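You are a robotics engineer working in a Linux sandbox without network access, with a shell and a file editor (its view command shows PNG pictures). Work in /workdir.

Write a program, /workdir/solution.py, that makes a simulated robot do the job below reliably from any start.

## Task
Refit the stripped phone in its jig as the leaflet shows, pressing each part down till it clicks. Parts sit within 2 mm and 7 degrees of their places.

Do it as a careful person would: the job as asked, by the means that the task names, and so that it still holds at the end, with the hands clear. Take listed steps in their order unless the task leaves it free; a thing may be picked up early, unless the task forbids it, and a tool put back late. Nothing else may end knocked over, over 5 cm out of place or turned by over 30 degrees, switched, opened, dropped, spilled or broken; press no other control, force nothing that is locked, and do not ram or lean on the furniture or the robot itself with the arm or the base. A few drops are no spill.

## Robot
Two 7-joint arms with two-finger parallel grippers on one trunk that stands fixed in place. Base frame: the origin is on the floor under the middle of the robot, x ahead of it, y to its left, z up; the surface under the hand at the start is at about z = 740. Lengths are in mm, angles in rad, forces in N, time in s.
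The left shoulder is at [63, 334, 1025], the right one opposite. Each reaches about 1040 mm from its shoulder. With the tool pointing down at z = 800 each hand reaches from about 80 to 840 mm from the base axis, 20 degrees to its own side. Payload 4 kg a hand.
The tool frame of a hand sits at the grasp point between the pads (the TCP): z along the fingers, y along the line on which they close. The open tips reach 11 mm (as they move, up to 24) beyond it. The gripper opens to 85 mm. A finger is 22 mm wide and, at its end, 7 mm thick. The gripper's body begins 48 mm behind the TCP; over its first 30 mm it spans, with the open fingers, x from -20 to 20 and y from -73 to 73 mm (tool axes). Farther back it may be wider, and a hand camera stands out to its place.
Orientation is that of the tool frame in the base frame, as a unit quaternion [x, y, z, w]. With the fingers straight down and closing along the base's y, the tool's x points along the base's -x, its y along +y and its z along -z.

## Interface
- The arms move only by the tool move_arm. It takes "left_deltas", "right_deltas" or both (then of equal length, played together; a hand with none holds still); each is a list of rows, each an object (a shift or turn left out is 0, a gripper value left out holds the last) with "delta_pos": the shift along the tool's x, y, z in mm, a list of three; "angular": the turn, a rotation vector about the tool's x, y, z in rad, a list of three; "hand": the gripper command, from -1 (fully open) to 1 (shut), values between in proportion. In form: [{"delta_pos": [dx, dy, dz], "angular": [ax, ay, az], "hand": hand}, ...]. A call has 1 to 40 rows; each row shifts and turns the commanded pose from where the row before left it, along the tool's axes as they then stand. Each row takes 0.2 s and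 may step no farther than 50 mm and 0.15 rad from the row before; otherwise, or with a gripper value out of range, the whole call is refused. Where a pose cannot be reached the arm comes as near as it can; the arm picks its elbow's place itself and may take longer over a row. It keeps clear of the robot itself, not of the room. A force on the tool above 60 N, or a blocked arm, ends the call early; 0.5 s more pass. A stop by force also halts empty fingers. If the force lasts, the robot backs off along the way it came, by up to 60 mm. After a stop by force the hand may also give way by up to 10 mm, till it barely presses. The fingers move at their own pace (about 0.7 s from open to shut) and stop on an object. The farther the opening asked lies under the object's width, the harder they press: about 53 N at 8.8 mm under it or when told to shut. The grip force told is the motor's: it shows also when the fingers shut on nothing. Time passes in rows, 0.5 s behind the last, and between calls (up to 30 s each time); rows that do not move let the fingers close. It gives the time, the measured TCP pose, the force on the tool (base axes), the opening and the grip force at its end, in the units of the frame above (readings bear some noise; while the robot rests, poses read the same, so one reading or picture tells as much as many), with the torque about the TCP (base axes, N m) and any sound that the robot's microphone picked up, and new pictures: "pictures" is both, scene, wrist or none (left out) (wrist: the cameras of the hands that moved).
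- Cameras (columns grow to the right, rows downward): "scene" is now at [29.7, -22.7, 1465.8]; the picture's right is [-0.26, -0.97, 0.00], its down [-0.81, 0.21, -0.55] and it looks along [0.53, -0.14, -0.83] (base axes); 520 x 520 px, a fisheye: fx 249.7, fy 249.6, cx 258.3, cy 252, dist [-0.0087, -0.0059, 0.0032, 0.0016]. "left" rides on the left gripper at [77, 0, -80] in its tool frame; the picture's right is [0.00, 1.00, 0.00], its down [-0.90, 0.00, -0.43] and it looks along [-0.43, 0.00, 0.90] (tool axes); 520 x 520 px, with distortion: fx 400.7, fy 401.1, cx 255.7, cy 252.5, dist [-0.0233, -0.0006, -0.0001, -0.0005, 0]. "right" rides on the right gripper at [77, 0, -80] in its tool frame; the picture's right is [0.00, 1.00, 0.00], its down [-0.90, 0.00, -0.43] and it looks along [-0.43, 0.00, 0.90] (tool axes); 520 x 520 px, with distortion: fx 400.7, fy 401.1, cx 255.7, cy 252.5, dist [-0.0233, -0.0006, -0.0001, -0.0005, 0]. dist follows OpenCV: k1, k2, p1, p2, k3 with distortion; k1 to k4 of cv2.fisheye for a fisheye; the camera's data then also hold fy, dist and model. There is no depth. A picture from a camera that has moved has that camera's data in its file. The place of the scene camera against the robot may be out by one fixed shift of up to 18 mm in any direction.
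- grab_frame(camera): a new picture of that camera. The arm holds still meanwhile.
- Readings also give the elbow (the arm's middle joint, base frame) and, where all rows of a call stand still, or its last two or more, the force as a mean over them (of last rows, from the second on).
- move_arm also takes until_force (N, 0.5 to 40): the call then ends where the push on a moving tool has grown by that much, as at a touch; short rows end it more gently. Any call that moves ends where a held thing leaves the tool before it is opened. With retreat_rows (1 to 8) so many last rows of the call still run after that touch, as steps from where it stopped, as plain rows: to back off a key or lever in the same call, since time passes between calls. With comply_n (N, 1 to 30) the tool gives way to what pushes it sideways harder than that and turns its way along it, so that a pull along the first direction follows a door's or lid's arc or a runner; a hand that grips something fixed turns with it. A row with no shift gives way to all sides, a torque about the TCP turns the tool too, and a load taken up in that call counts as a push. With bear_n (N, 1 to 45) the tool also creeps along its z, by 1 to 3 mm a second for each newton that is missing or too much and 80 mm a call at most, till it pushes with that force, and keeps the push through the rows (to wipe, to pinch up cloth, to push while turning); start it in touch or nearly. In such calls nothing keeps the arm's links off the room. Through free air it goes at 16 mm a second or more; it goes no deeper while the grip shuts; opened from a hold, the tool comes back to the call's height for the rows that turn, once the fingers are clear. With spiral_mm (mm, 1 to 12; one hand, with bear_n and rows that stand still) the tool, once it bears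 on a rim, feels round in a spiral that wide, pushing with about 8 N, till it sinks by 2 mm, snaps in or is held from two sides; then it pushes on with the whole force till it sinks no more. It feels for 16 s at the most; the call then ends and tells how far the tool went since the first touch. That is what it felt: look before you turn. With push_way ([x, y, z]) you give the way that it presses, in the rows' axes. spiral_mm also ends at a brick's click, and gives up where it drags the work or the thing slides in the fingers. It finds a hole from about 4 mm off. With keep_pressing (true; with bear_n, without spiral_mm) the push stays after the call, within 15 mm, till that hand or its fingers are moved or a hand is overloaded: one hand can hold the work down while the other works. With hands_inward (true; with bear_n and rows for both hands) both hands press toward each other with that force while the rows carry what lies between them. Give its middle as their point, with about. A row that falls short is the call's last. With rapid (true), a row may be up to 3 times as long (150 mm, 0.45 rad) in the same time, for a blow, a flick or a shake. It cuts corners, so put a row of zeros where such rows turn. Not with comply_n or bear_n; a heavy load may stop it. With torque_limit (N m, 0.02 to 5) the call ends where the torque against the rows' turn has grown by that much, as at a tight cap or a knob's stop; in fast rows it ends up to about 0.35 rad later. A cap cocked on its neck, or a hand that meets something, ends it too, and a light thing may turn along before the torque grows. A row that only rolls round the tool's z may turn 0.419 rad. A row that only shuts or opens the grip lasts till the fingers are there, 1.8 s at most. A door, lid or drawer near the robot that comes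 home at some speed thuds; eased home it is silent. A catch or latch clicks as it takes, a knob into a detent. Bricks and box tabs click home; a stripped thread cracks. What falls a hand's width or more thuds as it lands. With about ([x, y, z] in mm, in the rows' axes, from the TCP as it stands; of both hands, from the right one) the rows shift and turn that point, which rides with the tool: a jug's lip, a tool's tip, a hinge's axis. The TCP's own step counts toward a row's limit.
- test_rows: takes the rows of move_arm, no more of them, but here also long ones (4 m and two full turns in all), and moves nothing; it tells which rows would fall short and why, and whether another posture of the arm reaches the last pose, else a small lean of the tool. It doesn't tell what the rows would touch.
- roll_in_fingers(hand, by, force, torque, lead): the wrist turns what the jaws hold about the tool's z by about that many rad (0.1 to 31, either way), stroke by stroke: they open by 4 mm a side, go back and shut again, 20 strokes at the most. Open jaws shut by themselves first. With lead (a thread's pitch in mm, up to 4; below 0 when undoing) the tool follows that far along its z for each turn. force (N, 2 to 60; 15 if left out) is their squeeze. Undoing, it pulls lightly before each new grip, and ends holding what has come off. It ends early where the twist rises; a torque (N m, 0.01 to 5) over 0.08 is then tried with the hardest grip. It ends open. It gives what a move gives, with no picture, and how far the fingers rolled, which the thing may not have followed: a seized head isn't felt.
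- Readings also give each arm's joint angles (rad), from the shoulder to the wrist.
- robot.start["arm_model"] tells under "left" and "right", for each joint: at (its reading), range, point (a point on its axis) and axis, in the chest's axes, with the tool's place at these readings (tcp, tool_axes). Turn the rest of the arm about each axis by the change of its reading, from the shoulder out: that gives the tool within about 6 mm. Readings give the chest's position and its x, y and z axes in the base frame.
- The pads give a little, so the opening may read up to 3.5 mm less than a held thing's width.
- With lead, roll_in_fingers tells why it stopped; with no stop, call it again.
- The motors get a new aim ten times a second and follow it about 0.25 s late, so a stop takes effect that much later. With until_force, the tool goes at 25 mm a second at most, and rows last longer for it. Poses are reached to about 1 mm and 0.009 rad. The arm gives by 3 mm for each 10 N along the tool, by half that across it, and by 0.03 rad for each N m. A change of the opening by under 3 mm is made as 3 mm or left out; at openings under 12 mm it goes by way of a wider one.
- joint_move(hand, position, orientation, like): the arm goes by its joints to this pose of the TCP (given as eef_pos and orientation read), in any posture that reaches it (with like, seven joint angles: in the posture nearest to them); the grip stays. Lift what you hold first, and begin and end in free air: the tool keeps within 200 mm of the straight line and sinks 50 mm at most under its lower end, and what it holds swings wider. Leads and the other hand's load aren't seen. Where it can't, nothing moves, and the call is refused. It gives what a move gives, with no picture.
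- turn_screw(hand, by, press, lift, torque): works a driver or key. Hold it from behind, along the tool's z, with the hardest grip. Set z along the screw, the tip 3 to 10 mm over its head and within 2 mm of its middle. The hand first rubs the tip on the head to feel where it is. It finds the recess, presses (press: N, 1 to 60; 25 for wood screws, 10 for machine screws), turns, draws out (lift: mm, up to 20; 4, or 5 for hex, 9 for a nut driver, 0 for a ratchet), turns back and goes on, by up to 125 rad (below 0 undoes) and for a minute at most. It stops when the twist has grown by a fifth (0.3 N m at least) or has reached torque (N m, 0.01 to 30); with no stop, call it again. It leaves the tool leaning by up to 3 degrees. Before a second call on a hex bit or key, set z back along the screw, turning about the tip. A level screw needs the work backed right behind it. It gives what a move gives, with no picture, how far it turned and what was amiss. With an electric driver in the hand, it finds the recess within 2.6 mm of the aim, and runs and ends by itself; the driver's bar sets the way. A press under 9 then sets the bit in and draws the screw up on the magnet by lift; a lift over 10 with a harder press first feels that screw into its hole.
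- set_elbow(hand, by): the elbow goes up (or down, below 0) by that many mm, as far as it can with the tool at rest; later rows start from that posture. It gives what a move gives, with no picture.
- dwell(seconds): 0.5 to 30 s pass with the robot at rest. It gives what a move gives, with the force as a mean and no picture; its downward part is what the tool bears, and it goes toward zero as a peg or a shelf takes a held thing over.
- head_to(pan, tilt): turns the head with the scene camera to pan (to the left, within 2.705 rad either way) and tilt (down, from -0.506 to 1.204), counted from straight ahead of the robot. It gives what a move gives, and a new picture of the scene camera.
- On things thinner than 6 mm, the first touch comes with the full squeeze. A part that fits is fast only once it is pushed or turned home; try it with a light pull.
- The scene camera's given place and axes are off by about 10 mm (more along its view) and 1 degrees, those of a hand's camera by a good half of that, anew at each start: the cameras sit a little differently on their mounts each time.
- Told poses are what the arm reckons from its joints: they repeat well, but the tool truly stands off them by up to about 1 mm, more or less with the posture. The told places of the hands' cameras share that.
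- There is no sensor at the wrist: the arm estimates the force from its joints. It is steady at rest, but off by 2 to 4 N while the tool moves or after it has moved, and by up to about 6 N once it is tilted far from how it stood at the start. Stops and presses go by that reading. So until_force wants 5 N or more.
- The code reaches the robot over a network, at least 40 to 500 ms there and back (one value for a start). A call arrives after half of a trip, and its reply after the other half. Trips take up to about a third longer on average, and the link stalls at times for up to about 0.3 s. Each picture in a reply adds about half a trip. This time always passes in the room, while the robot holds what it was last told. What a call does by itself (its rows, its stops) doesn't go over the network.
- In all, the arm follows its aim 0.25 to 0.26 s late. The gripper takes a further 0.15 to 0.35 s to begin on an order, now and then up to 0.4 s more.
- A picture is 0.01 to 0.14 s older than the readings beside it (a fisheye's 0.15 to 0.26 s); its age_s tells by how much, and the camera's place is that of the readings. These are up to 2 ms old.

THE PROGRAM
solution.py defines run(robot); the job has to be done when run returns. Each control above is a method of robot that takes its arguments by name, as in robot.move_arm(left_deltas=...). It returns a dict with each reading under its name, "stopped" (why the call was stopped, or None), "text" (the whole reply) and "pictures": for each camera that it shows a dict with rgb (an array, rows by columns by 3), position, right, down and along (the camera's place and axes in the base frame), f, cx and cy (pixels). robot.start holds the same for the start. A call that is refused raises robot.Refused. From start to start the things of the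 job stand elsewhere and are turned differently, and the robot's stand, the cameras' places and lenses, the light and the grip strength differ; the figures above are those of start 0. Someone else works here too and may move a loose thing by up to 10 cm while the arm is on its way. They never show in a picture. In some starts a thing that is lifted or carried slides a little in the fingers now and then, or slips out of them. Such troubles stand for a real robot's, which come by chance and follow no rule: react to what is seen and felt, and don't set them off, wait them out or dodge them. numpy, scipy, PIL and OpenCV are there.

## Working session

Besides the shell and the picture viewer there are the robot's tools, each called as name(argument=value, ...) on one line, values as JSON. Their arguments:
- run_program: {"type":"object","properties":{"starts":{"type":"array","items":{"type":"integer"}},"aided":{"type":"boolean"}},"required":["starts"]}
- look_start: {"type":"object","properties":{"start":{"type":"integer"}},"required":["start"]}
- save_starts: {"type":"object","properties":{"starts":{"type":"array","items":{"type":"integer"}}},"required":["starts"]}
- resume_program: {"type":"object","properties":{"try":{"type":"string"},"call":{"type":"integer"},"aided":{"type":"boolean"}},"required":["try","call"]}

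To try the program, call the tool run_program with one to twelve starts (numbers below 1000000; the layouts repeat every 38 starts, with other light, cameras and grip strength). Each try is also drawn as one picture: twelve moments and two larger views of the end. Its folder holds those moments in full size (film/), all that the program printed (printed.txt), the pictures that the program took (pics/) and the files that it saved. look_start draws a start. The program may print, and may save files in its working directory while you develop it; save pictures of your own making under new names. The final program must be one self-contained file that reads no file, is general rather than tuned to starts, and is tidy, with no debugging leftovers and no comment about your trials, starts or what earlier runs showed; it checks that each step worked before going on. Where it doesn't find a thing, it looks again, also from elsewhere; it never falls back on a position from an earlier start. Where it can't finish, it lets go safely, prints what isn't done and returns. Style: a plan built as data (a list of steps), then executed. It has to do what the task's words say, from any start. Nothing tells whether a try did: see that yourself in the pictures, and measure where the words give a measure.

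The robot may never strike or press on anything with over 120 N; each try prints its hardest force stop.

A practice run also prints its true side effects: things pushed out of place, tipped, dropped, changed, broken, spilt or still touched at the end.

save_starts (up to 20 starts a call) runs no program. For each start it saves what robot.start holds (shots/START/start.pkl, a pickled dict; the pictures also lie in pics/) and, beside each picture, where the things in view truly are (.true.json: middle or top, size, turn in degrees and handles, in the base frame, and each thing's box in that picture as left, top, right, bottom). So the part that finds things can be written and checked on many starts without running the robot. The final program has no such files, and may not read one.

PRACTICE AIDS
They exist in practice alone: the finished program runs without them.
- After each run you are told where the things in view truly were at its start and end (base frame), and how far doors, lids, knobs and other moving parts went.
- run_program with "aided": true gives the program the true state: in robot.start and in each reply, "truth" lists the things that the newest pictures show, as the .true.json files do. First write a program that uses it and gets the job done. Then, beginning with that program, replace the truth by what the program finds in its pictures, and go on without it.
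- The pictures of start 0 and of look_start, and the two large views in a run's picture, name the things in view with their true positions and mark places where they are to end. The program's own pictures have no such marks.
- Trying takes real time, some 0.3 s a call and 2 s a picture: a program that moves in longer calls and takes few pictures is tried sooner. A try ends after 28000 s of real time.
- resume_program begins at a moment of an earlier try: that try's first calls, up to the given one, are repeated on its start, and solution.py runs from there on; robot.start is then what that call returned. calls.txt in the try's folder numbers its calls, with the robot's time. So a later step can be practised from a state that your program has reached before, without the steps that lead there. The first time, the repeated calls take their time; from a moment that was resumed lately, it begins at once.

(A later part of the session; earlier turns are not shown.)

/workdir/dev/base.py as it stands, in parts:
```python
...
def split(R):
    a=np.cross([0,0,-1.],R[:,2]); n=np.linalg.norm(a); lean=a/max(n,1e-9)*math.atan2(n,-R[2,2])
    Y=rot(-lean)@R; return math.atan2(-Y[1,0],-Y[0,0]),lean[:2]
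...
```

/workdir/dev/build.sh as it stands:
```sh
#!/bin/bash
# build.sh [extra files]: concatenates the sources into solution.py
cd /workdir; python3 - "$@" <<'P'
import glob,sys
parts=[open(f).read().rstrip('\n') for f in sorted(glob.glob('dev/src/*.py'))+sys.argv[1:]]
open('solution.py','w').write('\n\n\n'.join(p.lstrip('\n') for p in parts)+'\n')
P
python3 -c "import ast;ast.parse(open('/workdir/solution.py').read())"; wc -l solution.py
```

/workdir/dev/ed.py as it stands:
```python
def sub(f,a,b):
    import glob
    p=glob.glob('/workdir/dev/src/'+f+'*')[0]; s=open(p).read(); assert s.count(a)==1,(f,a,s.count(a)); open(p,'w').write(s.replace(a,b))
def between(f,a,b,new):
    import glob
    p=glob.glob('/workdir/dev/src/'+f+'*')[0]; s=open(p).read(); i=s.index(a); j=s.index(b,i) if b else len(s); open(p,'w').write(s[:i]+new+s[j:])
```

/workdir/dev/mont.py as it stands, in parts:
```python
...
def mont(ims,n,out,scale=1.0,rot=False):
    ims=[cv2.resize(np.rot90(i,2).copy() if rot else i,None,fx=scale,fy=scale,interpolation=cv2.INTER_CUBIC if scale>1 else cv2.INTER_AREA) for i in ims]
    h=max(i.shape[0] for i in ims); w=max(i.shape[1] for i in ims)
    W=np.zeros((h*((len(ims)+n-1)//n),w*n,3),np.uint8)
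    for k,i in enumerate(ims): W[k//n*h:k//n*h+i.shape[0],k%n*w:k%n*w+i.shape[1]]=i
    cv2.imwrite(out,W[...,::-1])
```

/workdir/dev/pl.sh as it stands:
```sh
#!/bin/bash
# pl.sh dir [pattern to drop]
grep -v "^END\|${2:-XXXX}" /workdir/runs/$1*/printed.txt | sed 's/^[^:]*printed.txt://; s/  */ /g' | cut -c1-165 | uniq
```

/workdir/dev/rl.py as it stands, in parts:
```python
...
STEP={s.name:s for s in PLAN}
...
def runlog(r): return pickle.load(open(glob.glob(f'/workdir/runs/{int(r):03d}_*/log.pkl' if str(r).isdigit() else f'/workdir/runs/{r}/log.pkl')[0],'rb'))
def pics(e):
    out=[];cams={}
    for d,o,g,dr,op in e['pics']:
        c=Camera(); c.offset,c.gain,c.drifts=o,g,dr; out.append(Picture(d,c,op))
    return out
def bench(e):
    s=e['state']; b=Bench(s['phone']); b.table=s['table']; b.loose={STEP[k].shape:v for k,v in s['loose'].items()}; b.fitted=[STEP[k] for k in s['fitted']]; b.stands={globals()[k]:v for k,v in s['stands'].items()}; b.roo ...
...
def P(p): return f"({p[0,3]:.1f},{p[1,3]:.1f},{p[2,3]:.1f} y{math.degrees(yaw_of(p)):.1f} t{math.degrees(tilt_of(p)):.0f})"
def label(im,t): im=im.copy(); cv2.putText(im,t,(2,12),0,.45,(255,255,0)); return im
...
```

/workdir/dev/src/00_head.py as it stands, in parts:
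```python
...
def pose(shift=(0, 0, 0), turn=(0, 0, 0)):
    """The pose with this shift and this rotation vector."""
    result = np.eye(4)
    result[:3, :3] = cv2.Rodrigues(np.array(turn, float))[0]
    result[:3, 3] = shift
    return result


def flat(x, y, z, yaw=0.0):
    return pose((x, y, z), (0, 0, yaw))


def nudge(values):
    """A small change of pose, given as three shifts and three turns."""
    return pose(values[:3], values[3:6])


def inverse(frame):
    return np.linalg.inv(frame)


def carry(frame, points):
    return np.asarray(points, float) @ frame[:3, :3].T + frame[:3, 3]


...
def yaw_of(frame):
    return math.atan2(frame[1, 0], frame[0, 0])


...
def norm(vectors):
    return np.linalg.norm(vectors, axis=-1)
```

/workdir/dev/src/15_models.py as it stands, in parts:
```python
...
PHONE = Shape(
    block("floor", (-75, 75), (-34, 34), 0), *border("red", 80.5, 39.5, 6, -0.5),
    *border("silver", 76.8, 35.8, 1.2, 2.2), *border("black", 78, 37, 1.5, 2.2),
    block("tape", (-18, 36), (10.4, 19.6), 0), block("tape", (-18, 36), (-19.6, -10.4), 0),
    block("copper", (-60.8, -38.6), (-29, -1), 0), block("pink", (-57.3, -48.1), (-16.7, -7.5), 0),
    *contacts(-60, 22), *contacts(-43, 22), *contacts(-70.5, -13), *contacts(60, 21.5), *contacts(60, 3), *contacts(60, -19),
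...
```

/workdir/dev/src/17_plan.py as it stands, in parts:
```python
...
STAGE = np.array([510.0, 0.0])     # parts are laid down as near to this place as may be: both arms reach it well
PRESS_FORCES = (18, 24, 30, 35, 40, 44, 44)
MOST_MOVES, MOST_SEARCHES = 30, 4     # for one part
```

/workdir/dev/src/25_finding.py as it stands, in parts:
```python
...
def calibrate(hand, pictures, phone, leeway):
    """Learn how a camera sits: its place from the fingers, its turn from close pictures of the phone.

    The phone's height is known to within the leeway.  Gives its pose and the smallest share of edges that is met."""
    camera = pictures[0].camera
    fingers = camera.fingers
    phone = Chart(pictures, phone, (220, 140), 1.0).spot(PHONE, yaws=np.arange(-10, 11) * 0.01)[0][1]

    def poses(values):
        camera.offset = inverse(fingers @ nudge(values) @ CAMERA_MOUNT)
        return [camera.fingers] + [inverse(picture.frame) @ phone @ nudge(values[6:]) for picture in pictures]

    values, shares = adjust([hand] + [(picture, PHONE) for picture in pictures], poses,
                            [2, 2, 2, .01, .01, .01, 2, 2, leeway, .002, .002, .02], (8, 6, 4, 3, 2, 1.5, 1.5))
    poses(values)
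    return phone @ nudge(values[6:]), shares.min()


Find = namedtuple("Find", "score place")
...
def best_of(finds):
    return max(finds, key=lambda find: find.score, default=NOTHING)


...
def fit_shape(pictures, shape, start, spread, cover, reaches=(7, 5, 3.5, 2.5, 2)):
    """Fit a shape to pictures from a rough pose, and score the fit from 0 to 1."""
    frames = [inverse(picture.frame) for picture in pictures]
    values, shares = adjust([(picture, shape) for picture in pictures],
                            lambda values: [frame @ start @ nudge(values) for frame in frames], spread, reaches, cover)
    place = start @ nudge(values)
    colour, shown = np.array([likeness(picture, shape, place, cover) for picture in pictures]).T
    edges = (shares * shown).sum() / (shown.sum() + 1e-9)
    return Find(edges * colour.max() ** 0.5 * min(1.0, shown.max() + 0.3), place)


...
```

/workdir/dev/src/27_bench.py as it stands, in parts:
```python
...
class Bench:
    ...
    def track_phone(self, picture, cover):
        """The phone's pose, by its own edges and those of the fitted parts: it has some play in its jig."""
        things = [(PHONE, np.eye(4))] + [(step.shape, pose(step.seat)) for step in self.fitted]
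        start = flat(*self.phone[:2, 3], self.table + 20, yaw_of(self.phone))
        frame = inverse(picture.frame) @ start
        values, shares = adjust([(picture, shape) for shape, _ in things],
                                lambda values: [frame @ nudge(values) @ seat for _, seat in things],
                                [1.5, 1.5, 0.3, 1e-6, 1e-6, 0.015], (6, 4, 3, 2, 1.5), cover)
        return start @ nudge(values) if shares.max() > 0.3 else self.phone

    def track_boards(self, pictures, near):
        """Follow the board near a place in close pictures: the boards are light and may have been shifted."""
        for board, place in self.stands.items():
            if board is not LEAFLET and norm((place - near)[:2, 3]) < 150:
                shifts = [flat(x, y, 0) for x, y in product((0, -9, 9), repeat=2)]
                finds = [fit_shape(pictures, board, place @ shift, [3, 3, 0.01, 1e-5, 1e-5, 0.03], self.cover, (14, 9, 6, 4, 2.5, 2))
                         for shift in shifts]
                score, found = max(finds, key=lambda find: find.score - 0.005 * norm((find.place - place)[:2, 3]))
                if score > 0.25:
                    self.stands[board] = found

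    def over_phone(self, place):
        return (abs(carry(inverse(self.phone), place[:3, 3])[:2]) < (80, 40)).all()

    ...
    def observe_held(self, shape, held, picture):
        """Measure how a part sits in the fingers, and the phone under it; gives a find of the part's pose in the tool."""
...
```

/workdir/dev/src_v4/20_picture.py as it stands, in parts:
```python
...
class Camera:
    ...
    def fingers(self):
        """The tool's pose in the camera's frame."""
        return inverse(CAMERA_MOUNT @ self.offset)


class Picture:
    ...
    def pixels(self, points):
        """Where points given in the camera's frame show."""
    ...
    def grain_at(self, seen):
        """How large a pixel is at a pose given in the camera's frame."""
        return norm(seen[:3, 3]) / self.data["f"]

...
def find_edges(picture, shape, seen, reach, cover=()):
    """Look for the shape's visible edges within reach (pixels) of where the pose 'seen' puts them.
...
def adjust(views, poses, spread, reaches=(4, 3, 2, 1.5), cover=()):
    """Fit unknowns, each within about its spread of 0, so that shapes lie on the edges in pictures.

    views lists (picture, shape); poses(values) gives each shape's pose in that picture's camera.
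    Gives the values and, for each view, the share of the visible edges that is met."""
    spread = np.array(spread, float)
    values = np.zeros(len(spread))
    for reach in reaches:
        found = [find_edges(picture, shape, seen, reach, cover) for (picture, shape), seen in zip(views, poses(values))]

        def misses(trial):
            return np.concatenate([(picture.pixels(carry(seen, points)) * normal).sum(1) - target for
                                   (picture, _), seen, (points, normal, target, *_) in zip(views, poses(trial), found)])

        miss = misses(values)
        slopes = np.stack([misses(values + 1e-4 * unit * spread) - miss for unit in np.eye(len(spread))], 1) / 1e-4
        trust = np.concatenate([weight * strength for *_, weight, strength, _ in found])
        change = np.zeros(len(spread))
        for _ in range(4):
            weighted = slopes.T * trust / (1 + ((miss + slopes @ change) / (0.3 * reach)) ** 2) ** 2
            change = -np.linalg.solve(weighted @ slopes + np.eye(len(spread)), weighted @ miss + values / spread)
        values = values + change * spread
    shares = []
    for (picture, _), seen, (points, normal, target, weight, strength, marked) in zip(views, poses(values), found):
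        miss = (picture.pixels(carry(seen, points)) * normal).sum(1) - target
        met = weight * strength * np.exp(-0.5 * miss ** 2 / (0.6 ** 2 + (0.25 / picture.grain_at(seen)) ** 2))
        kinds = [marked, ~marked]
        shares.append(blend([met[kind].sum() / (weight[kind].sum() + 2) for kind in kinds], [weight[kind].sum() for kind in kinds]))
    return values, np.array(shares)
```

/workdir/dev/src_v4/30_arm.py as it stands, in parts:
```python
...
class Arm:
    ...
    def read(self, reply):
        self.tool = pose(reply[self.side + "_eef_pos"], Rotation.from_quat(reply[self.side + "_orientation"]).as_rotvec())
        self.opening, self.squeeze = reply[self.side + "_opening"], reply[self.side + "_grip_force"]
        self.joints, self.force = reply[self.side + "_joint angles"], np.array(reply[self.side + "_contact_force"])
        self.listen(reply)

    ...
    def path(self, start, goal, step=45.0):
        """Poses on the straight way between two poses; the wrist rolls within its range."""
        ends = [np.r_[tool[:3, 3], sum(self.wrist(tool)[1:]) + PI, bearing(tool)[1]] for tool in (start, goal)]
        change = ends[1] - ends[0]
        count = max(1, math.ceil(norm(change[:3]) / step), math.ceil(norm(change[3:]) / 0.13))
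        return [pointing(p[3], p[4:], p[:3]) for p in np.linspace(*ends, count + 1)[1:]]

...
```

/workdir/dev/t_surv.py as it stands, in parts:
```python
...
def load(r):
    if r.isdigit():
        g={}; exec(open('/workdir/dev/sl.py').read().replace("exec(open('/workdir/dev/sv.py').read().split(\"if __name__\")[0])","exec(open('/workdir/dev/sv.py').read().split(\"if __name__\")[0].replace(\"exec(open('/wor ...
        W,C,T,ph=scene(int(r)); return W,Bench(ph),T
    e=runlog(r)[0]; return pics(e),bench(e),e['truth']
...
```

```bash
cd /workdir; dev/pl.sh 036_start255 'bear F' | awk '/small camera: clicked/{f=0} /choose small/{f=1} f' | head -40; dev/pl.sh 036_start256 'bear F' | awk '/speaker: clicked/{f=1} /charging board: clicked/{f=0} f' | head -60
```

```text
[58] choose small camera seat left cost 1.34 open 21 w 11.8 put 0 lean 0.00 at [539.7 45.7 765.6] yaw 2.23
[66] measure small camera 0.37 (538.9,46.1,738.2 y36.8 t0) true(467,14,740 y39 t0) 
[66] choose small camera seat left cost 0.57 open 21 w 11.8 put 0 lean 0.00 at [539.3 45.6 765.4] yaw 2.21
[66] MAKE small camera seat
[71] feel F6 True miss [ 0.55 -0.02 8.95] z 764.4
[75] grip 7.8 -> 6.7 0.1N z 765.5
small camera: the part is not in the fingers
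[78] after true(467,14,740 y39 t0) (539.3,45.6,739.9 y36.8 t0)
[78] choose small camera seat left cost 2.53 open 21 w 11.8 put 0 lean 0.00 at [539.3 45.6 765.4] yaw -2.50
[86] measure small camera 0.02 (540.3,23.4,739.9 y38.5 t0) true(467,14,740 y39 t0) 
[86] lead small camera None true(467,14,740 y39 t0)
[102] survey 4 pictures
[102] lead small camera (467.0,13.9,740.3 y40.1 t0) true(467,14,740 y39 t0) 0.74
[102] choose small camera seat left cost 1.35 open 21 w 11.8 put 0 lean 0.00 at [467. 13.9 765.6] yaw 2.27
[108] measure small camera 0.70 (466.0,13.9,740.0 y38.9 t0) true(467,14,740 y39 t0) 
[108] choose small camera seat left cost 0.57 open 21 w 11.8 put 0 lean 0.00 at [466. 13.8 765.5] yaw 2.25
[108] MAKE small camera seat
[113] feel F6 True miss [ 0.46 -0.14 8.8 ] z 764.3
[117] grip 7.8 -> 11.8 18.5N z 765.6
[120] held 0.51 shift [ 0.02 -0.05 0. ] turn [-0. 0.2 -0.1] phone (625.5,-5.6,760.8 y-90.0 t0) true(648,39,774 y0 t0) misfit 0.75
[124] feel F6 True miss [ 0.84 -0.19 8.02] z 787.2
[125] held 0.48 shift [-0. -0. 0.] turn [-0. 0.1 0.1] phone (625.8,-5.8,760.7 y-90.1 t0) true(649,38,761 y0 t0) misfit 0.29
[128] after true(649,38,761 y0 t0) (648.2,37.2,761.9 y-89.9 t0)
[128] choose small camera press left cost 0.12 open 21 lean 0.00 at [647.9 40.6 791.3] yaw 1.57
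[136] measure small camera 0.58 (648.7,37.1,762.7 y0.9 t0) true(649,38,761 y0 t0) rel(0.26,0.75,1.64 y1.0 t0.0)
[136] choose small camera press left cost 0.11 open 21 lean 0.00 at [647.9 40.9 791.7] yaw 1.57
[136] MAKE small camera press
[142] feel F8 True miss [ 0.56 -0.4 9.74] z 791.4
[143] move_arm ['heard: snap'] None
[145] after true(648,38,760 y0 t0) 
speaker: clicked home
[347] choose charging board aside right cost 6.90 open 34 w 25.4 put 0.5 lean 0.10 at [ 728. -177.5 766.7] yaw -2.97
[353] measure charging board 0.56 (713.3,-180.6,744.9 y9.8 t21) true(714,-180,740 y10 t24) 
[353] choose charging board push right cost 6.27 open 35 by [ 0. 54.] lean 0.10 at [ 730.1 -209.2 766.8] yaw -3.14
[357] measure charging board 0.56 (713.1,-180.3,744.4 y9.7 t21) true(714,-180,740 y10 t24) 
[357] choose charging board push right cost 6.18 open 35 by [ 0. 54.] lean 0.10 at [ 730.1 -209.2 766.8] yaw -3.14
[357] MAKE charging board push
[362] feel F6 True miss [ 0.07 -0.52 12.19] z 765.0
[363] feel F15 False miss [ 0.37 -0.02 -0.2 ] z 764.8
[365] after true(706,-146,740 y49 t13) (713.8,-130.5,745.3 y9.7 t21)
[365] choose charging board push right cost 5.74 open 35 by [-34. 0.] lean 0.20 at [ 739.9 -129.2 767.5] yaw -3.14
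[371] measure charging board 0.55 (706.3,-146.8,742.7 y48.9 t13) true(706,-146,740 y49 t13) 
[371] choose charging board aside right cost 6.19 open 34 w 25.4 put 0.2 lean 0.00 at [ 711.6 -141. 765.6] yaw -2.28
[375] measure charging board 0.56 (706.6,-146.4,743.6 y49.3 t10) true(706,-146,740 y49 t13) 
[375] choose charging board push right cost 5.79 open 35 by [-13. 13.] lean 0.10 at [ 738.7 -155.5 766.8] yaw -2.36
[375] MAKE charging board push
[380] feel F6 True miss [-0.03 -0.63 12.09] z 764.9
[381] feel F15 False miss [-0.1 0.54 0.1 ] z 765.0
[383] after true(700,-144,740 y62 t12) (695.8,-135.3,743.6 y49.3 t10)
[383] choose charging board aside right cost 5.96 open 34 w 25.4 put 0.1 lean 0.00 at [ 700.6 -129.5 765.9] yaw -2.27
[391] measure charging board 0.56 (699.8,-144.1,742.2 y62.1 t11) true(700,-144,740 y62 t12) 
[391] choose charging board aside right cost 5.81 open 34 w 25.4 put 0.2 lean 0.00 at [ 703.5 -137.1 765.6] yaw -2.05
[391] MAKE charging board aside
[394] feel F6 True miss [ 0.46 -0.29 7.48] z 763.1
[400] grip 21.4 -> 25.9 20.4N z 765.6
[404] feel F6 True miss [-0.1 -0. 4.28] z 765.6
[407] after true(519,-20,740 y45 t0) (519.9,-20.1,741.7 y45.0 t0)
[407] choose charging board seat right cost 2.43 open 34 w 25.4 put 0 lean 0.00 at [525. -15. 766.8] yaw -2.36
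[415] measure charging board 0.60 (520.0,-20.5,739.8 y44.9 t0) true(519,-20,740 y45 t0) 
[415] choose charging board seat right cost 2.16 open 34 w 25.4 put 0 lean 0.00 at [525.3 -15.2 765.6] yaw -2.36
[415] MAKE charging board seat
[422] feel F6 True miss [-0.1 -0.65 7.62] z 763.2
[426] grip 21.4 -> 24.8 17.8N z 765.1
[429] held 0.53 shift [-0.37 -0.09 0. ] turn [-0.4 0.4 -0.9] phone (625.9,-5.5,759.9 y-90.0 t0) true(607,-64,774 y-90 t0) misfit 0.81
[433] feel F6 True miss [ 0.79 0.49 11.27] z 789.1
[434] held 0.53 shift [-0. 0.03 0. ] turn [-0.4 0.3 -0.2] phone (626.0,-5.3,760.3 y-90.2 t0) true(607,-64,764 y-91 t1) misfit 0.95
[437] after true(607,-64,761 y-91 t0) (607.7,-65.1,762.5 y-89.8 t1)
[437] choose charging board press right cost 0.02 open 34 lean 0.00 at [606.8 -69.2 790. ] yaw 1.57
[443] measure charging board 0.61 (607.3,-64.7,762.3 y-90.5 t0) true(607,-64,761 y-91 t0) rel(-0.43,0.43,2.20 y-0.3 t0.0)
[443] choose charging board press right cost 0.00 open 34 lean 0.00 at [606.9 -69.1 789.8] yaw 1.57
[443] MAKE charging board press
[449] feel F8 True miss [ 0.1 -0.36 9.83] z 789.6
[450] move_arm ['heard: snap'] None
[452] after true(607,-64,760 y-91 t0) 
```

```bash
cd /workdir; cat dev/v_log.py; cat > /tmp/t2.py <<'P'
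exec(open('/workdir/dev/rl.py').read())
from multiprocessing import Pool
def tp(b,picture,cover,du,dv=0):
    things = [(PHONE, np.eye(4))] + [(step.shape, pose(step.seat)) for step in b.fitted]
    start = flat(*b.phone[:2, 3], b.table + 20, yaw_of(b.phone))@flat(du,dv,0)
    frame = inverse(picture.frame) @ start
    values, shares = adjust([(picture, shape) for shape, _ in things],
                            lambda values: [frame @ nudge(values) @ seat for _, seat in things],
                            [1.5, 1.5, 0.3, 1e-6, 1e-6, 0.015], (6, 4, 3, 2, 1.5), cover)
    return start @ nudge(values), shares
def work(d):
    L=runlog(os.path.basename(d)); out=[]; n=0; t0=time.time()
    for e in L:
        if e['kind'] not in('held','observe'): continue
        b=bench(e); p=pics(e)[-1]; sh=STEP[e['name']].shape
        if e['kind']=='observe':
            if not b.over_phone(b.loose[sh]): continue
            cover=b.cover
        else: cover=b.cover+[(sh,p.frame@p.camera.fingers@e['held'])]
        R=[tp(b,p,cover,*s) for s in ((0,0),(-2.5,0),(2.5,0),(0,-2.5),(0,2.5))]; n+=1
        k=int(np.argmax([r[1][0] for r in R])); dd=norm((R[k][0]-R[0][0])[:2,3])
        if dd>0.5: out.append(f"{d[-3:]} {e['n']} {e['kind']} {e['name']} {dd:.1f} now {P(R[0][0])} {R[0][1][0]:.2f} best {P(R[k][0])} {R[k][1][0]:.2f} true {e['truth']['stripped phone']['centre'][:2]}")
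    return '\n'.join(out+[f'{d[-3:]} n={n} {(time.time()-t0)/n/5:.2f}s'])
if __name__=='__main__':
    cv2.setNumThreads(1)
    for l in Pool(2).imap(work,sorted(glob.glob('/workdir/runs/036_*'))): print(l)
P
time python3 /tmp/t2.py
```

```text
exec(open('/workdir/dev/rl.py').read())
# v_log.py RUN n1 n2 ...: pictures of the log entries nearest to these call numbers, cropped round the part
L=runlog(sys.argv[1]); ims=[]
for a in sys.argv[2:]:
    e=min(L,key=lambda e:abs(e['n']-int(a))); b=bench(e); sh=STEP[e['name']].shape
    for p in pics(e)[-2:]:
        c=b.loose[sh][:3,3] if e['kind']=='observe' else (p.frame@p.camera.fingers@e['held'])[:3,3]
        u,v=p.pixels(carry(inverse(p.frame),c)); H=int(os.environ.get('H',90))
        im=cv2.getRectSubPix(p.data['rgb'],(2*H,2*H),(float(u),float(v))); im=cv2.resize(im,(320,320),interpolation=cv2.INTER_CUBIC)
        ims.append(label(im,f"{e['n']} {e['kind']} {e['name']}"))
mont(ims,min(4,len(ims)),'/tmp/a.png')
236 298 held camera clamp 1.4 now (625.7,45.9,759.9 y-90.2 t0) 0.90 best (625.7,47.3,759.8 y-90.2 t0) 0.91 true [626.0, 45.0]
236 525 observe plug guard 2.8 now (624.9,44.9,759.7 y-90.0 t0) 0.93 best (624.9,42.1,759.6 y-90.0 t0) 0.96 true [626.0, 45.0]
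236 n=35 0.10s
237 379 held charging board 2.4 now (627.2,43.4,760.6 y-90.1 t0) 0.77 best (627.2,41.0,760.6 y-90.1 t0) 0.78 true [626.0, 45.0]
237 516 held plug guard 2.2 now (626.3,43.6,760.6 y-90.4 t0) 0.38 best (624.1,43.5,760.8 y-90.1 t0) 0.53 true [626.0, 45.0]
237 527 observe plug guard 3.1 now (626.8,44.1,759.8 y-90.0 t0) 0.73 best (626.8,41.0,760.0 y-89.9 t0) 0.74 true [626.0, 45.0]
237 n=35 0.10s
238 427 held ribbon 1.5 now (625.7,-5.8,760.5 y-89.9 t0) 0.91 best (625.7,-7.3,760.6 y-89.8 t0) 0.95 true [626.0, -5.0]
238 472 held plug guard 1.7 now (625.2,-3.9,760.4 y-90.1 t0) 0.86 best (625.2,-2.2,760.4 y-90.1 t0) 0.89 true [626.0, -4.0]
238 n=33 0.09s
239 295 held camera clamp 1.4 now (627.3,-54.0,761.6 y-90.0 t0) 0.76 best (627.4,-52.7,761.0 y-89.9 t0) 0.85 true [626.0, -55.0]
239 596 held plug guard 2.1 now (627.2,-55.2,761.3 y-90.1 t0) 0.59 best (627.3,-53.1,761.6 y-90.0 t0) 0.61 true [626.0, -55.0]
239 n=45 0.10s
240 323 held speaker 2.8 now (627.0,-4.9,760.8 y-90.2 t0) 0.65 best (627.3,-7.7,761.3 y-90.1 t0) 0.74 true [626.0, -5.0]
240 n=34 0.09s
246 243 held main board 1.8 now (625.9,-53.7,760.1 y-89.9 t0) 0.88 best (625.9,-51.9,760.1 y-89.9 t0) 0.90 true [626.0, -55.0]
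246 482 held plug guard 2.1 now (626.4,-54.9,759.2 y-89.9 t0) 0.72 best (626.3,-52.7,759.5 y-89.9 t0) 0.80 true [626.0, -55.0]
246 n=34 0.09s
247 337 observe camera clamp 1.9 now (625.9,-3.1,760.6 y-90.0 t0) 0.80 best (626.0,-1.2,760.0 y-90.0 t0) 0.85 true [626.0, -4.0]
247 364 held speaker 3.1 now (627.3,-2.8,760.3 y-90.1 t0) 0.80 best (627.3,-5.9,760.3 y-90.2 t0) 0.81 true [626.0, -4.0]
247 367 held speaker 2.1 now (627.6,-3.0,760.4 y-90.1 t0) 0.77 best (627.5,-5.2,760.2 y-90.2 t0) 0.80 true [626.0, -4.0]
247 607 held plug guard 2.0 now (626.9,-4.7,760.1 y-89.7 t0) 0.77 best (626.6,-6.8,759.6 y-89.9 t0) 0.85 true [626.0, -5.0]
247 n=38 0.08s
250 n=36 0.09s
252 n=39 0.09s
253 305 observe camera clamp 1.4 now (626.6,46.5,760.9 y-90.0 t0) 0.81 best (626.6,47.9,760.6 y-90.0 t0) 0.84 true [626.0, 45.0]
253 n=34 0.08s
255 n=33 0.08s
256 287 held camera clamp 1.4 now (626.6,-3.8,760.8 y-90.1 t0) 0.75 best (626.8,-2.4,760.3 y-90.2 t0) 0.83 true [626.0, -5.0]
256 508 held ribbon 1.1 now (625.8,-5.4,760.1 y-90.3 t0) 0.77 best (625.8,-6.5,760.0 y-90.3 t0) 0.80 true [626.0, -5.0]
256 550 held plug guard 1.0 now (626.5,-4.4,760.4 y-90.1 t0) 0.91 best (626.5,-3.5,760.4 y-90.1 t0) 0.92 true [626.0, -5.0]
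256 n=33 0.08s
real	1m39.465s
user	3m5.615s
sys	0m0.977s
```

```bash
cd /workdir; cat > dev/v_phone.py <<'P'
exec(open('/workdir/dev/rl.py').read())
# v_phone.py RUN:n ... rectified view of the phone with the model's edges, as tracked from the logged start
ims=[]
for a in sys.argv[1:]:
    r,n=a.split(':'); L=runlog(r); e=min(L,key=lambda e:abs(e['n']-int(n))); b=bench(e); p=pics(e)[-1]; sh=STEP[e['name']].shape
    cover=b.cover+([(sh,p.frame@p.camera.fingers@e['held'])] if e['kind']=='held' else [])
    ph=b.track_phone(p,cover); S=3
    im=cv2.resize(p.data['rgb'],None,fx=S,fy=S,interpolation=cv2.INTER_CUBIC)
    for shape,seat in [(PHONE,np.eye(4))]+[(s.shape,pose(s.seat)) for s in b.fitted]:
        seen=inverse(p.frame)@ph@seat; pts,*_=find_edges(p,shape,seen,1.5,cover)
        for u,v in p.pixels(carry(seen,pts)): cv2.circle(im,(int((u+.5)*S),int((v+.5)*S)),1,(255,255,0),-1)
    ims.append(label(cv2.resize(im,(1000,1000),interpolation=cv2.INTER_AREA),a+P(ph)))
mont(ims,min(2,len(ims)),'/tmp/a.png')
P
python3 dev/v_phone.py 036_start247:364 036_start247:396
```

```text
(no output)
```

View /tmp/a.png

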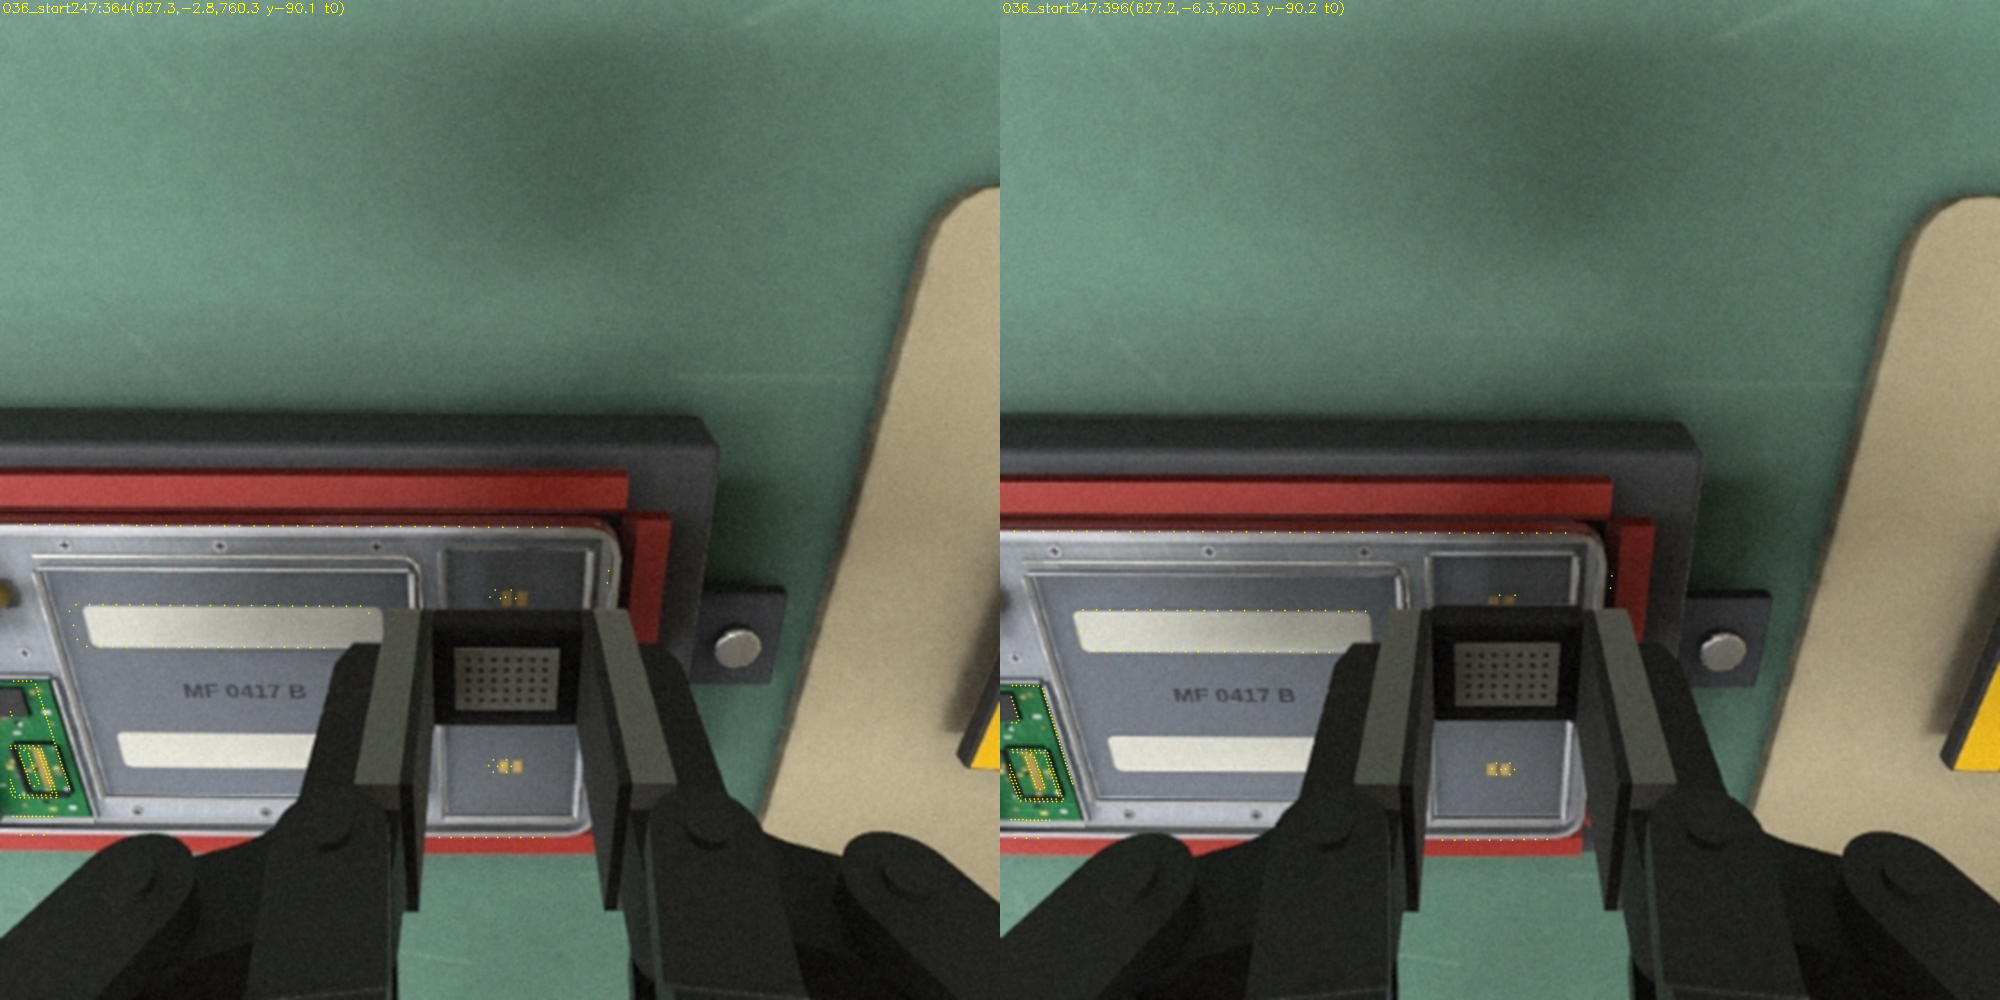

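```bash
cd /workdir; cat > /tmp/t2.py <<'P'
exec(open('/workdir/dev/rl.py').read())
from multiprocessing import Pool
def tp(b,picture,cover,du,dv=0):
    things = [(PHONE, np.eye(4))] + [(step.shape, pose(step.seat)) for step in b.fitted]
    start = flat(*b.phone[:2, 3], b.table + 20, yaw_of(b.phone))@flat(du,dv,0)
    frame = inverse(picture.frame) @ start
    values, shares = adjust([(picture, shape) for shape, _ in things],
                            lambda values: [frame @ nudge(values) @ seat for _, seat in things],
                            [1.5, 1.5, 0.3, 1e-6, 1e-6, 0.015], (6, 4, 3, 2, 1.5), cover)
    M=W=0
    for shape,seat in things:
        seen=frame@nudge(values)@seat
        points, normal, target, weight, strength, marked=find_edges(picture,shape,seen,1.5,cover)
        miss = (picture.pixels(carry(seen, points)) * normal).sum(1) - target
        M+=(weight * strength * np.exp(-0.5 * miss ** 2 / (0.6 ** 2 + (0.25 / picture.grain_at(seen)) ** 2))).sum(); W+=weight.sum()
    return start @ nudge(values), M, W, shares
def work(d):
    L=runlog(os.path.basename(d)); out=[]
    for e in L:
        if e['kind'] not in('held','observe'): continue
        b=bench(e); p=pics(e)[-1]; sh=STEP[e['name']].shape
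        if e['kind']=='observe':
            if not b.over_phone(b.loose[sh]): continue
            cover=b.cover
        else: cover=b.cover+[(sh,p.frame@p.camera.fingers@e['held'])]
        R=[tp(b,p,cover,*s) for s in ((0,0),(-2.5,0),(2.5,0),(0,-2.5),(0,2.5))]
        out.append((d[-12:],e['n'],e['kind'],e['name'],R,e['truth']['stripped phone']['centre'][:2]))
    return out
if __name__=='__main__':
    cv2.setNumThreads(1)
    A=sum(Pool(2).map(work,sorted(glob.glob('/workdir/runs/036_*')+glob.glob('/workdir/runs/035_*')),1),[]); pickle.dump(A,open('/tmp/tp.pkl','wb'))
P
time python3 /tmp/t2.py; cat > /tmp/t3.py <<'P'
exec(open('/workdir/dev/rl.py').read())
A=pickle.load(open('/tmp/tp.pkl','rb')); print(len(A))
for name,f in (('M/W',lambda r:r[1]/r[2]),('sum shares',lambda r:r[3].sum())):
  print(name)
  for d,n,kind,nm,R,t in A:
    k=int(np.argmax([f(r) for r in R])); dd=norm((R[k][0]-R[0][0])[:2,3])
    if dd>0.5: print(d[:3],d[-3:],n,kind[:4],nm[:8],f"{dd:.1f} now {(R[0][0][:2,3]-t).round(1)} {f(R[0]):.2f} best {(R[k][0][:2,3]-t).round(1)} {f(R[k]):.2f}")
P
python3 /tmp/t3.py
```

```text
916
M/W
035 197 603 obse plug gua 1.2 now [ 0.2 -0.2] 0.37 best [-0.9  0.3] 0.60
035 204 215 obse buzzer 3.1 now [0.7 1.2] 0.64 best [ 0.7 -2. ] 0.90
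035 207 776 held ribbon 0.7 now [-0.2 -0.9] 0.66 best [-0.7 -1.4] 0.69
035 207 799 obse ribbon 0.6 now [-0.7 -0.8] 0.50 best [-0.7 -0.2] 0.55
035 211 575 held battery 1.8 now [-3.9  1.4] 0.27 best [-2.1  1.2] 0.30
035 211 578 held battery 1.7 now [-3.6  1.5] 0.28 best [-1.9  1.3] 0.31
035 211 583 held battery 1.9 now [-3.3  1.5] 0.29 best [-1.4  1.2] 0.33
035 211 586 held battery 1.8 now [-3.2  1.8] 0.29 best [-1.4  1.5] 0.31
035 211 589 held battery 2.8 now [-3.3  1.8] 0.29 best [-0.5  1.8] 0.29
035 211 598 obse battery 1.9 now [-3.1  1.9] 0.29 best [-1.2  1.6] 0.32
035 211 646 obse battery 1.9 now [-3.8  0.9] 0.30 best [-1.9  0.7] 0.32
035 211 666 obse battery 2.3 now [-3.7  0.8] 0.29 best [-1.4  0.7] 0.29
035 211 708 obse battery 1.7 now [-3.8  0.8] 0.29 best [-2.1  0.7] 0.32
035 211 776 obse battery 3.0 now [-3.3  1. ] 0.32 best [-0.2  0.8] 0.32
035 211 806 obse battery 2.2 now [-9.2 -0.5] 0.35 best [-7.  -0.7] 0.57
035 211 821 obse battery 2.6 now [-8.9 -0.6] 0.25 best [-6.4 -0.6] 0.27
035 211 828 obse battery 3.1 now [-9.2 -0.8] 0.22 best [-6.4  0.3] 0.31
035 211 843 held battery 2.9 now [-9.  -0.9] 0.27 best [-11.8  -0.9] 0.28
035 211 846 held battery 2.6 now [-9.  -1.2] 0.26 best [-6.4 -1.3] 0.32
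035 211 853 held battery 2.4 now [-9.6 -1. ] 0.27 best [-7.2 -1.5] 0.32
035 211 860 held battery 2.6 now [-9.7 -1.3] 0.26 best [-7.1 -1.5] 0.32
035 211 865 held battery 2.5 now [-9.4 -1.4] 0.26 best [-7.  -1.8] 0.31
035 211 874 obse battery 2.1 now [-9.5 -1.2] 0.21 best [-11.6  -1.2] 0.26
035 211 923 obse battery 1.9 now [-8.7 -0.9] 0.21 best [-10.7  -0.8] 0.24
035 211 935 held battery 1.9 now [-9.7 -1.1] 0.21 best [-11.6  -1.1] 0.24
035 211 938 held battery 1.9 now [-9.6 -0.9] 0.20 best [-11.5  -0.9] 0.23
035 211 941 held battery 1.9 now [-9.6 -1. ] 0.22 best [-11.5  -1. ] 0.24
035 211 944 held battery 2.3 now [-9.6 -1. ] 0.22 best [-11.9  -1.1] 0.24
035 211 949 held battery 2.2 now [-9.8 -0.8] 0.22 best [-11.9  -0.9] 0.23
035 211 958 obse battery 1.9 now [-9.8 -1. ] 0.21 best [-11.7  -1. ] 0.22
035 211 1008 obse battery 2.9 now [-9.3 -1.1] 0.23 best [-12.2  -1.4] 0.24
035 211 1014 obse battery 2.8 now [-9.4 -1.1] 0.21 best [-12.1  -1.8] 0.23
036 247 364 held speaker 3.1 now [1.3 1.2] 0.67 best [ 1.3 -1.9] 0.75
036 247 367 held speaker 2.1 now [1.6 1. ] 0.68 best [ 1.5 -1.2] 0.73
036 247 374 held speaker 2.8 now [1.4 1.7] 0.65 best [ 1.3 -1.1] 0.71
sum shares
035 190 509 held charging 3.2 now [-0.   0.7] 2.29 best [-0.  -2.4] 2.71
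035 190 523 obse charging 3.3 now [0.2 1. ] 2.37 best [ 0.2 -2.3] 2.54
035 192 171 held buzzer 2.1 now [ 0.1 -0.2] 0.94 best [ 0.1 -2.3] 1.56
035 192 174 held buzzer 2.9 now [-0.1 -0.1] 0.95 best [-0.1 -3. ] 1.05
035 194 284 obse earpiece 2.5 now [-1.2  0.2] 1.30 best [-1.5 -2.3] 1.53
035 194 536 held speaker 2.8 now [-0.1  0.3] 1.63 best [-0.1 -2.5] 1.66
035 194 598 held charging 1.9 now [-0.6  0.6] 2.18 best [-0.6 -1.3] 2.57
035 194 601 held charging 3.2 now [-0.5  0.7] 2.12 best [-0.5 -2.5] 2.50
035 196 193 held buzzer 3.0 now [-0.9  0.3] 0.96 best [-0.9 -2.7] 1.10
035 196 202 obse buzzer 1.5 now [-0.8  0.4] 1.13 best [-0.8 -1.1] 1.63
035 196 581 obse camera c 0.5 now [-0.3 -0.2] 2.67 best [-0.3  0.3] 3.04
035 197 420 held speaker 2.7 now [ 1.5 -0.7] 1.46 best [ 1.5 -3.4] 1.59
035 197 490 obse charging 3.1 now [ 1.2 -0.5] 2.22 best [ 1.2 -3.7] 2.31
035 197 603 obse plug gua 1.2 now [ 0.2 -0.2] 2.65 best [-0.9  0.3] 4.84
035 197 671 held plug gua 0.9 now [-0.8  0.3] 3.90 best [-0.8  1.2] 4.64
035 204 215 obse buzzer 3.1 now [0.7 1.2] 1.48 best [ 0.7 -2. ] 2.21
035 204 245 held buzzer 2.2 now [ 0.7 -0.5] 0.96 best [ 0.7 -2.7] 1.60
035 204 574 held speaker 2.8 now [ 1.7 -1.2] 1.75 best [ 1.8 -4. ] 2.06
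035 204 632 held charging 3.3 now [ 0.2 -0.4] 2.29 best [ 0.2 -3.6] 2.60
035 204 637 held charging 3.2 now [ 0.4 -0.4] 2.17 best [ 0.4 -3.5] 2.52
035 205 337 held buzzer 2.8 now [0.1 0.5] 0.96 best [ 0.1 -2.3] 1.12
035 205 349 obse buzzer 2.9 now [0.1 0.4] 0.96 best [ 0.1 -2.5] 1.11
035 207 788 held ribbon 2.5 now [-0.9 -1.1] 3.62 best [-0.4  1.4] 3.66
035 207 799 obse ribbon 0.6 now [-0.7 -0.8] 3.52 best [-0.7 -0.2] 3.91
035 210 710 held speaker 3.2 now [ 0.5 -0.9] 1.59 best [0.5 2.4] 1.64
035 210 717 held speaker 2.7 now [ 0.8 -0.3] 1.73 best [ 0.9 -3.1] 1.85
035 211 149 held buzzer 3.1 now [0.2 0.2] 0.91 best [ 0.2 -2.9] 1.15
035 211 161 obse buzzer 2.9 now [0.1 0.1] 0.92 best [ 0.1 -2.7] 1.02
035 211 375 held speaker 2.7 now [0.4 0.2] 1.19 best [ 0.4 -2.5] 1.60
035 211 575 held battery 1.8 now [-3.9  1.4] 2.27 best [-2.1  1.2] 2.54
035 211 578 held battery 1.7 now [-3.6  1.5] 2.25 best [-1.9  1.3] 2.40
035 211 583 held battery 1.9 now [-3.3  1.5] 2.33 best [-1.4  1.2] 2.57
035 211 586 held battery 1.8 now [-3.2  1.8] 2.31 best [-1.4  1.5] 2.37
035 211 589 held battery 2.8 now [-3.3  1.8] 2.34 best [-0.5  1.8] 2.35
035 211 598 obse battery 1.9 now [-3.1  1.9] 2.35 best [-1.2  1.6] 2.46
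035 211 646 obse battery 1.9 now [-3.8  0.9] 2.35 best [-1.9  0.7] 2.49
035 211 691 held battery 2.7 now [-4.3  0.8] 2.26 best [-1.6  0.8] 2.29
035 211 708 obse battery 1.7 now [-3.8  0.8] 2.26 best [-2.1  0.7] 2.42
035 211 776 obse battery 3.0 now [-3.3  1. ] 2.63 best [-0.2  0.8] 2.68
035 211 802 obse battery 2.7 now [-10.6   0.2] 1.42 best [-13.2   0.3] 1.58
035 211 806 obse battery 2.2 now [-9.2 -0.5] 0.69 best [-7.  -0.7] 1.02
035 211 821 obse battery 2.9 now [-8.9 -0.6] 1.97 best [-11.8  -0.5] 2.14
035 211 828 obse battery 2.0 now [-9.2 -0.8] 1.68 best [-9.1  1.1] 2.30
035 211 843 held battery 2.9 now [-9.  -0.9] 2.03 best [-11.8  -0.9] 2.08
035 211 846 held battery 2.6 now [-9.  -1.2] 1.71 best [-6.4 -1.3] 2.15
035 211 853 held battery 2.3 now [-9.6 -1. ] 1.84 best [-10.    1.2] 2.31
035 211 860 held battery 2.6 now [-9.7 -1.3] 1.78 best [-7.1 -1.5] 2.15
035 211 865 held battery 2.5 now [-9.4 -1.4] 1.69 best [-7.  -1.8] 2.17
035 211 874 obse battery 2.1 now [-9.5 -1.2] 1.53 best [-11.6  -1.2] 1.93
035 211 923 obse battery 1.9 now [-8.7 -0.9] 1.53 best [-10.7  -0.8] 1.73
035 211 935 held battery 1.9 now [-9.7 -1.1] 1.52 best [-11.6  -1.1] 1.94
035 211 938 held battery 1.9 now [-9.6 -0.9] 1.43 best [-11.5  -0.9] 1.87
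035 211 941 held battery 1.9 now [-9.6 -1. ] 1.56 best [-11.5  -1. ] 1.93
035 211 944 held battery 2.3 now [-9.6 -1. ] 1.68 best [-11.9  -1.1] 1.95
035 211 949 held battery 2.2 now [-9.8 -0.8] 1.59 best [-11.9  -0.9] 1.95
035 211 958 obse battery 2.4 now [-9.8 -1. ] 1.56 best [-9.8 -3.4] 1.77
035 211 1008 obse battery 2.9 now [-9.3 -1.1] 1.46 best [-12.2  -1.4] 1.77
035 211 1014 obse battery 2.8 now [-9.4 -1.1] 1.57 best [-12.1  -1.8] 1.73
035 216 449 held charging 3.1 now [ 0.2 -0. ] 2.27 best [ 0.2 -3.1] 2.60
035 216 454 held charging 3.1 now [ 0.1 -0.1] 2.26 best [ 0.1 -3.2] 2.58
035 220 420 held charging 3.7 now [ 0.6 -0.1] 2.22 best [ 0.6 -3.8] 2.67
035 220 434 obse charging 3.2 now [ 0.6 -0.1] 2.34 best [ 0.6 -3.3] 2.47
036 236 428 obse battery 0.7 now [-1.   0.1] 5.92 best [-1.   0.7] 5.98
036 236 460 held ribbon 0.9 now [-1.2 -0.2] 4.29 best [-1.6 -0.9] 4.30
036 236 514 held plug gua 1.9 now [-1.  -0.2] 4.61 best [-0.8  1.7] 4.66
036 237 224 obse earpiece 2.4 now [ 0.3 -0.4] 1.30 best [0.3 2.1] 1.31
036 237 379 held charging 2.4 now [ 1.2 -1.6] 1.32 best [ 1.2 -4. ] 2.00
036 238 351 held charging 2.5 now [-0.2 -0.8] 1.45 best [-0.2 -3.3] 1.56
036 240 117 held large ca 2.0 now [ 0.3 -0.3] 1.16 best [0.3 1.7] 1.29
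036 240 373 obse charging 3.2 now [0.4 0.3] 2.22 best [ 0.5 -3. ] 2.63
036 247 364 held speaker 3.1 now [1.3 1.2] 1.29 best [ 1.3 -1.9] 1.48
036 247 367 held speaker 2.1 now [1.6 1. ] 1.97 best [ 1.5 -1.2] 2.03
036 247 374 held speaker 2.8 now [1.4 1.7] 1.76 best [ 1.3 -1.1] 2.00
036 247 494 obse charging 3.3 now [ 0.8 -0.2] 2.33 best [ 0.8 -3.5] 2.54
036 250 352 held speaker 2.7 now [0.5 0. ] 1.89 best [ 0.6 -2.6] 2.01
036 252 369 held charging 3.2 now [0.1 0.6] 2.26 best [ 0.1 -2.6] 2.58
036 252 372 held charging 1.8 now [0.1 0.3] 2.29 best [ 0.1 -1.5] 2.40
036 253 119 held large ca 1.9 now [0.4 1.4] 1.22 best [0.4 3.2] 1.36
036 253 333 held speaker 2.7 now [1.1 0.3] 1.65 best [1.1 3. ] 1.91
036 253 379 held charging 2.3 now [ 0.2 -0. ] 1.75 best [ 0.2 -2.3] 1.79
036 255 159 held large ca 2.1 now [-0.5 -0.1] 1.32 best [-0.5  2. ] 1.49
036 255 403 held charging 3.7 now [0.2 0.4] 2.31 best [ 0.2 -3.4] 2.66
036 255 417 obse charging 3.3 now [0.3 0.5] 2.36 best [ 0.3 -2.8] 2.58
036 256 434 held charging 2.3 now [-0.  -0.3] 1.73 best [-0.  -2.5] 1.79
real	3m35.151s
user	6m53.197s
sys	0m1.773s
```

```bash
cd /workdir; grep -n "adjust(" dev/src/*; python3 - <<'P'
exec(open('dev/ed.py').read())
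sub('20','''    Gives the values and, for each view, the share of the visible edges that is met."""''','''    Gives the values and the share of the visible edges that is met: for each view, and for all together."""''')
sub('20','''    shares = []
    for (picture, _), seen,''','''    shares, all_met, all_weight = [], 0, 2
    for (picture, _), seen,''')
sub('20','''    return values, np.array(shares)''','''        all_met, all_weight = all_met + met.sum(), all_weight + weight.sum()
    return values, np.array(shares), all_met / all_weight''')
sub('25','''    values, shares = adjust([hand] + [(picture, PHONE) for picture in pictures], poses,
                            [2, 2, 2,''','''    values, shares, _ = adjust([hand] + [(picture, PHONE) for picture in pictures], poses,
                               [2, 2, 2,''')
sub('25','''    values, shares = adjust([(picture, shape) for picture in pictures],
                            lambda''','''    values, shares, _ = adjust([(picture, shape) for picture in pictures],
                               lambda''')
between('27','''        start = flat(*self.phone[:2, 3], self.table + 20, yaw_of(self.phone))''','''    def track_boards''','''        finds = [Find(0.2, self.phone)]
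        for shift in ((0, 0), (-2.5, 0), (2.5, 0), (0, -2.5), (0, 2.5)):
            start = flat(*self.phone[:2, 3] + shift, self.table + 20, yaw_of(self.phone))
            frame = inverse(picture.frame) @ start
            values, _, share = adjust([(picture, shape) for shape, _ in things],
                                      lambda values: [frame @ nudge(values) @ seat for _, seat in things],
                                      [1.5, 1.5, 0.3, 1e-6, 1e-6, 0.015], (6, 4, 3, 2, 1.5), cover)
            finds.append(Find(share - 0.02 * any(shift), start @ nudge(values)))
        return best_of(finds).place

''')
sub('17','(18, 24, 30, 35, 40, 44, 44)','(18, 24, 30, 35, 40, 44, 47)')
P
cat > /tmp/t3.py <<'P'
exec(open('/workdir/dev/rl.py').read())
A=pickle.load(open('/tmp/tp.pkl','rb'))
s=np.array([max(r[1]/r[2] for r in R) for d,n,kind,nm,R,t in A if not d.endswith('211')]); print(np.percentile(s,[0,1,5,25,50]).round(2))
print([(d[-3:],n,nm[:6],round(max(r[1]/r[2] for r in R),2)) for d,n,kind,nm,R,t in A if not d.endswith('211') and max(r[1]/r[2] for r in R)<0.5])
L=runlog('036_start247')
for e in L:
    if e['n'] in (364,367,374,396):
        b=bench(e); p=pics(e)[-1]; print(e['n'],b.observe_held(STEP[e['name']].shape,e['held'],p).score,P(b.phone))
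P
python3 /tmp/t3.py
```

```text
dev/src/20_picture.py:188:def adjust(views, poses, spread, reaches=(4, 3, 2, 1.5), cover=()):
dev/src/25_finding.py:39:    values, shares = adjust([hand] + [(picture, PHONE) for picture in pictures], poses,
dev/src/25_finding.py:85:    values, shares = adjust([(picture, shape) for picture in pictures],
dev/src/27_bench.py:184:        values, shares = adjust([(picture, shape) for shape, _ in things],
[0.51 0.59 0.63 0.69 0.76]
[]
364 0.5632627780331523 (627.3,-5.9,760.3 y-90.2 t0)
367 0.47014621375744275 (627.5,-5.2,760.2 y-90.1 t0)
374 0.4922616891395065 (627.3,-6.1,760.4 y-90.2 t0)
396 0.5036140587295335 (627.2,-6.3,760.3 y-90.2 t0)
```

```bash
cd /workdir; python3 - <<'P'
exec(open('dev/ed.py').read())
sub('27','[Find(0.2, self.phone)]','[Find(0.3, self.phone)]')
P
dev/build.sh dev/dbg.py
```

```text
1867 solution.py
```

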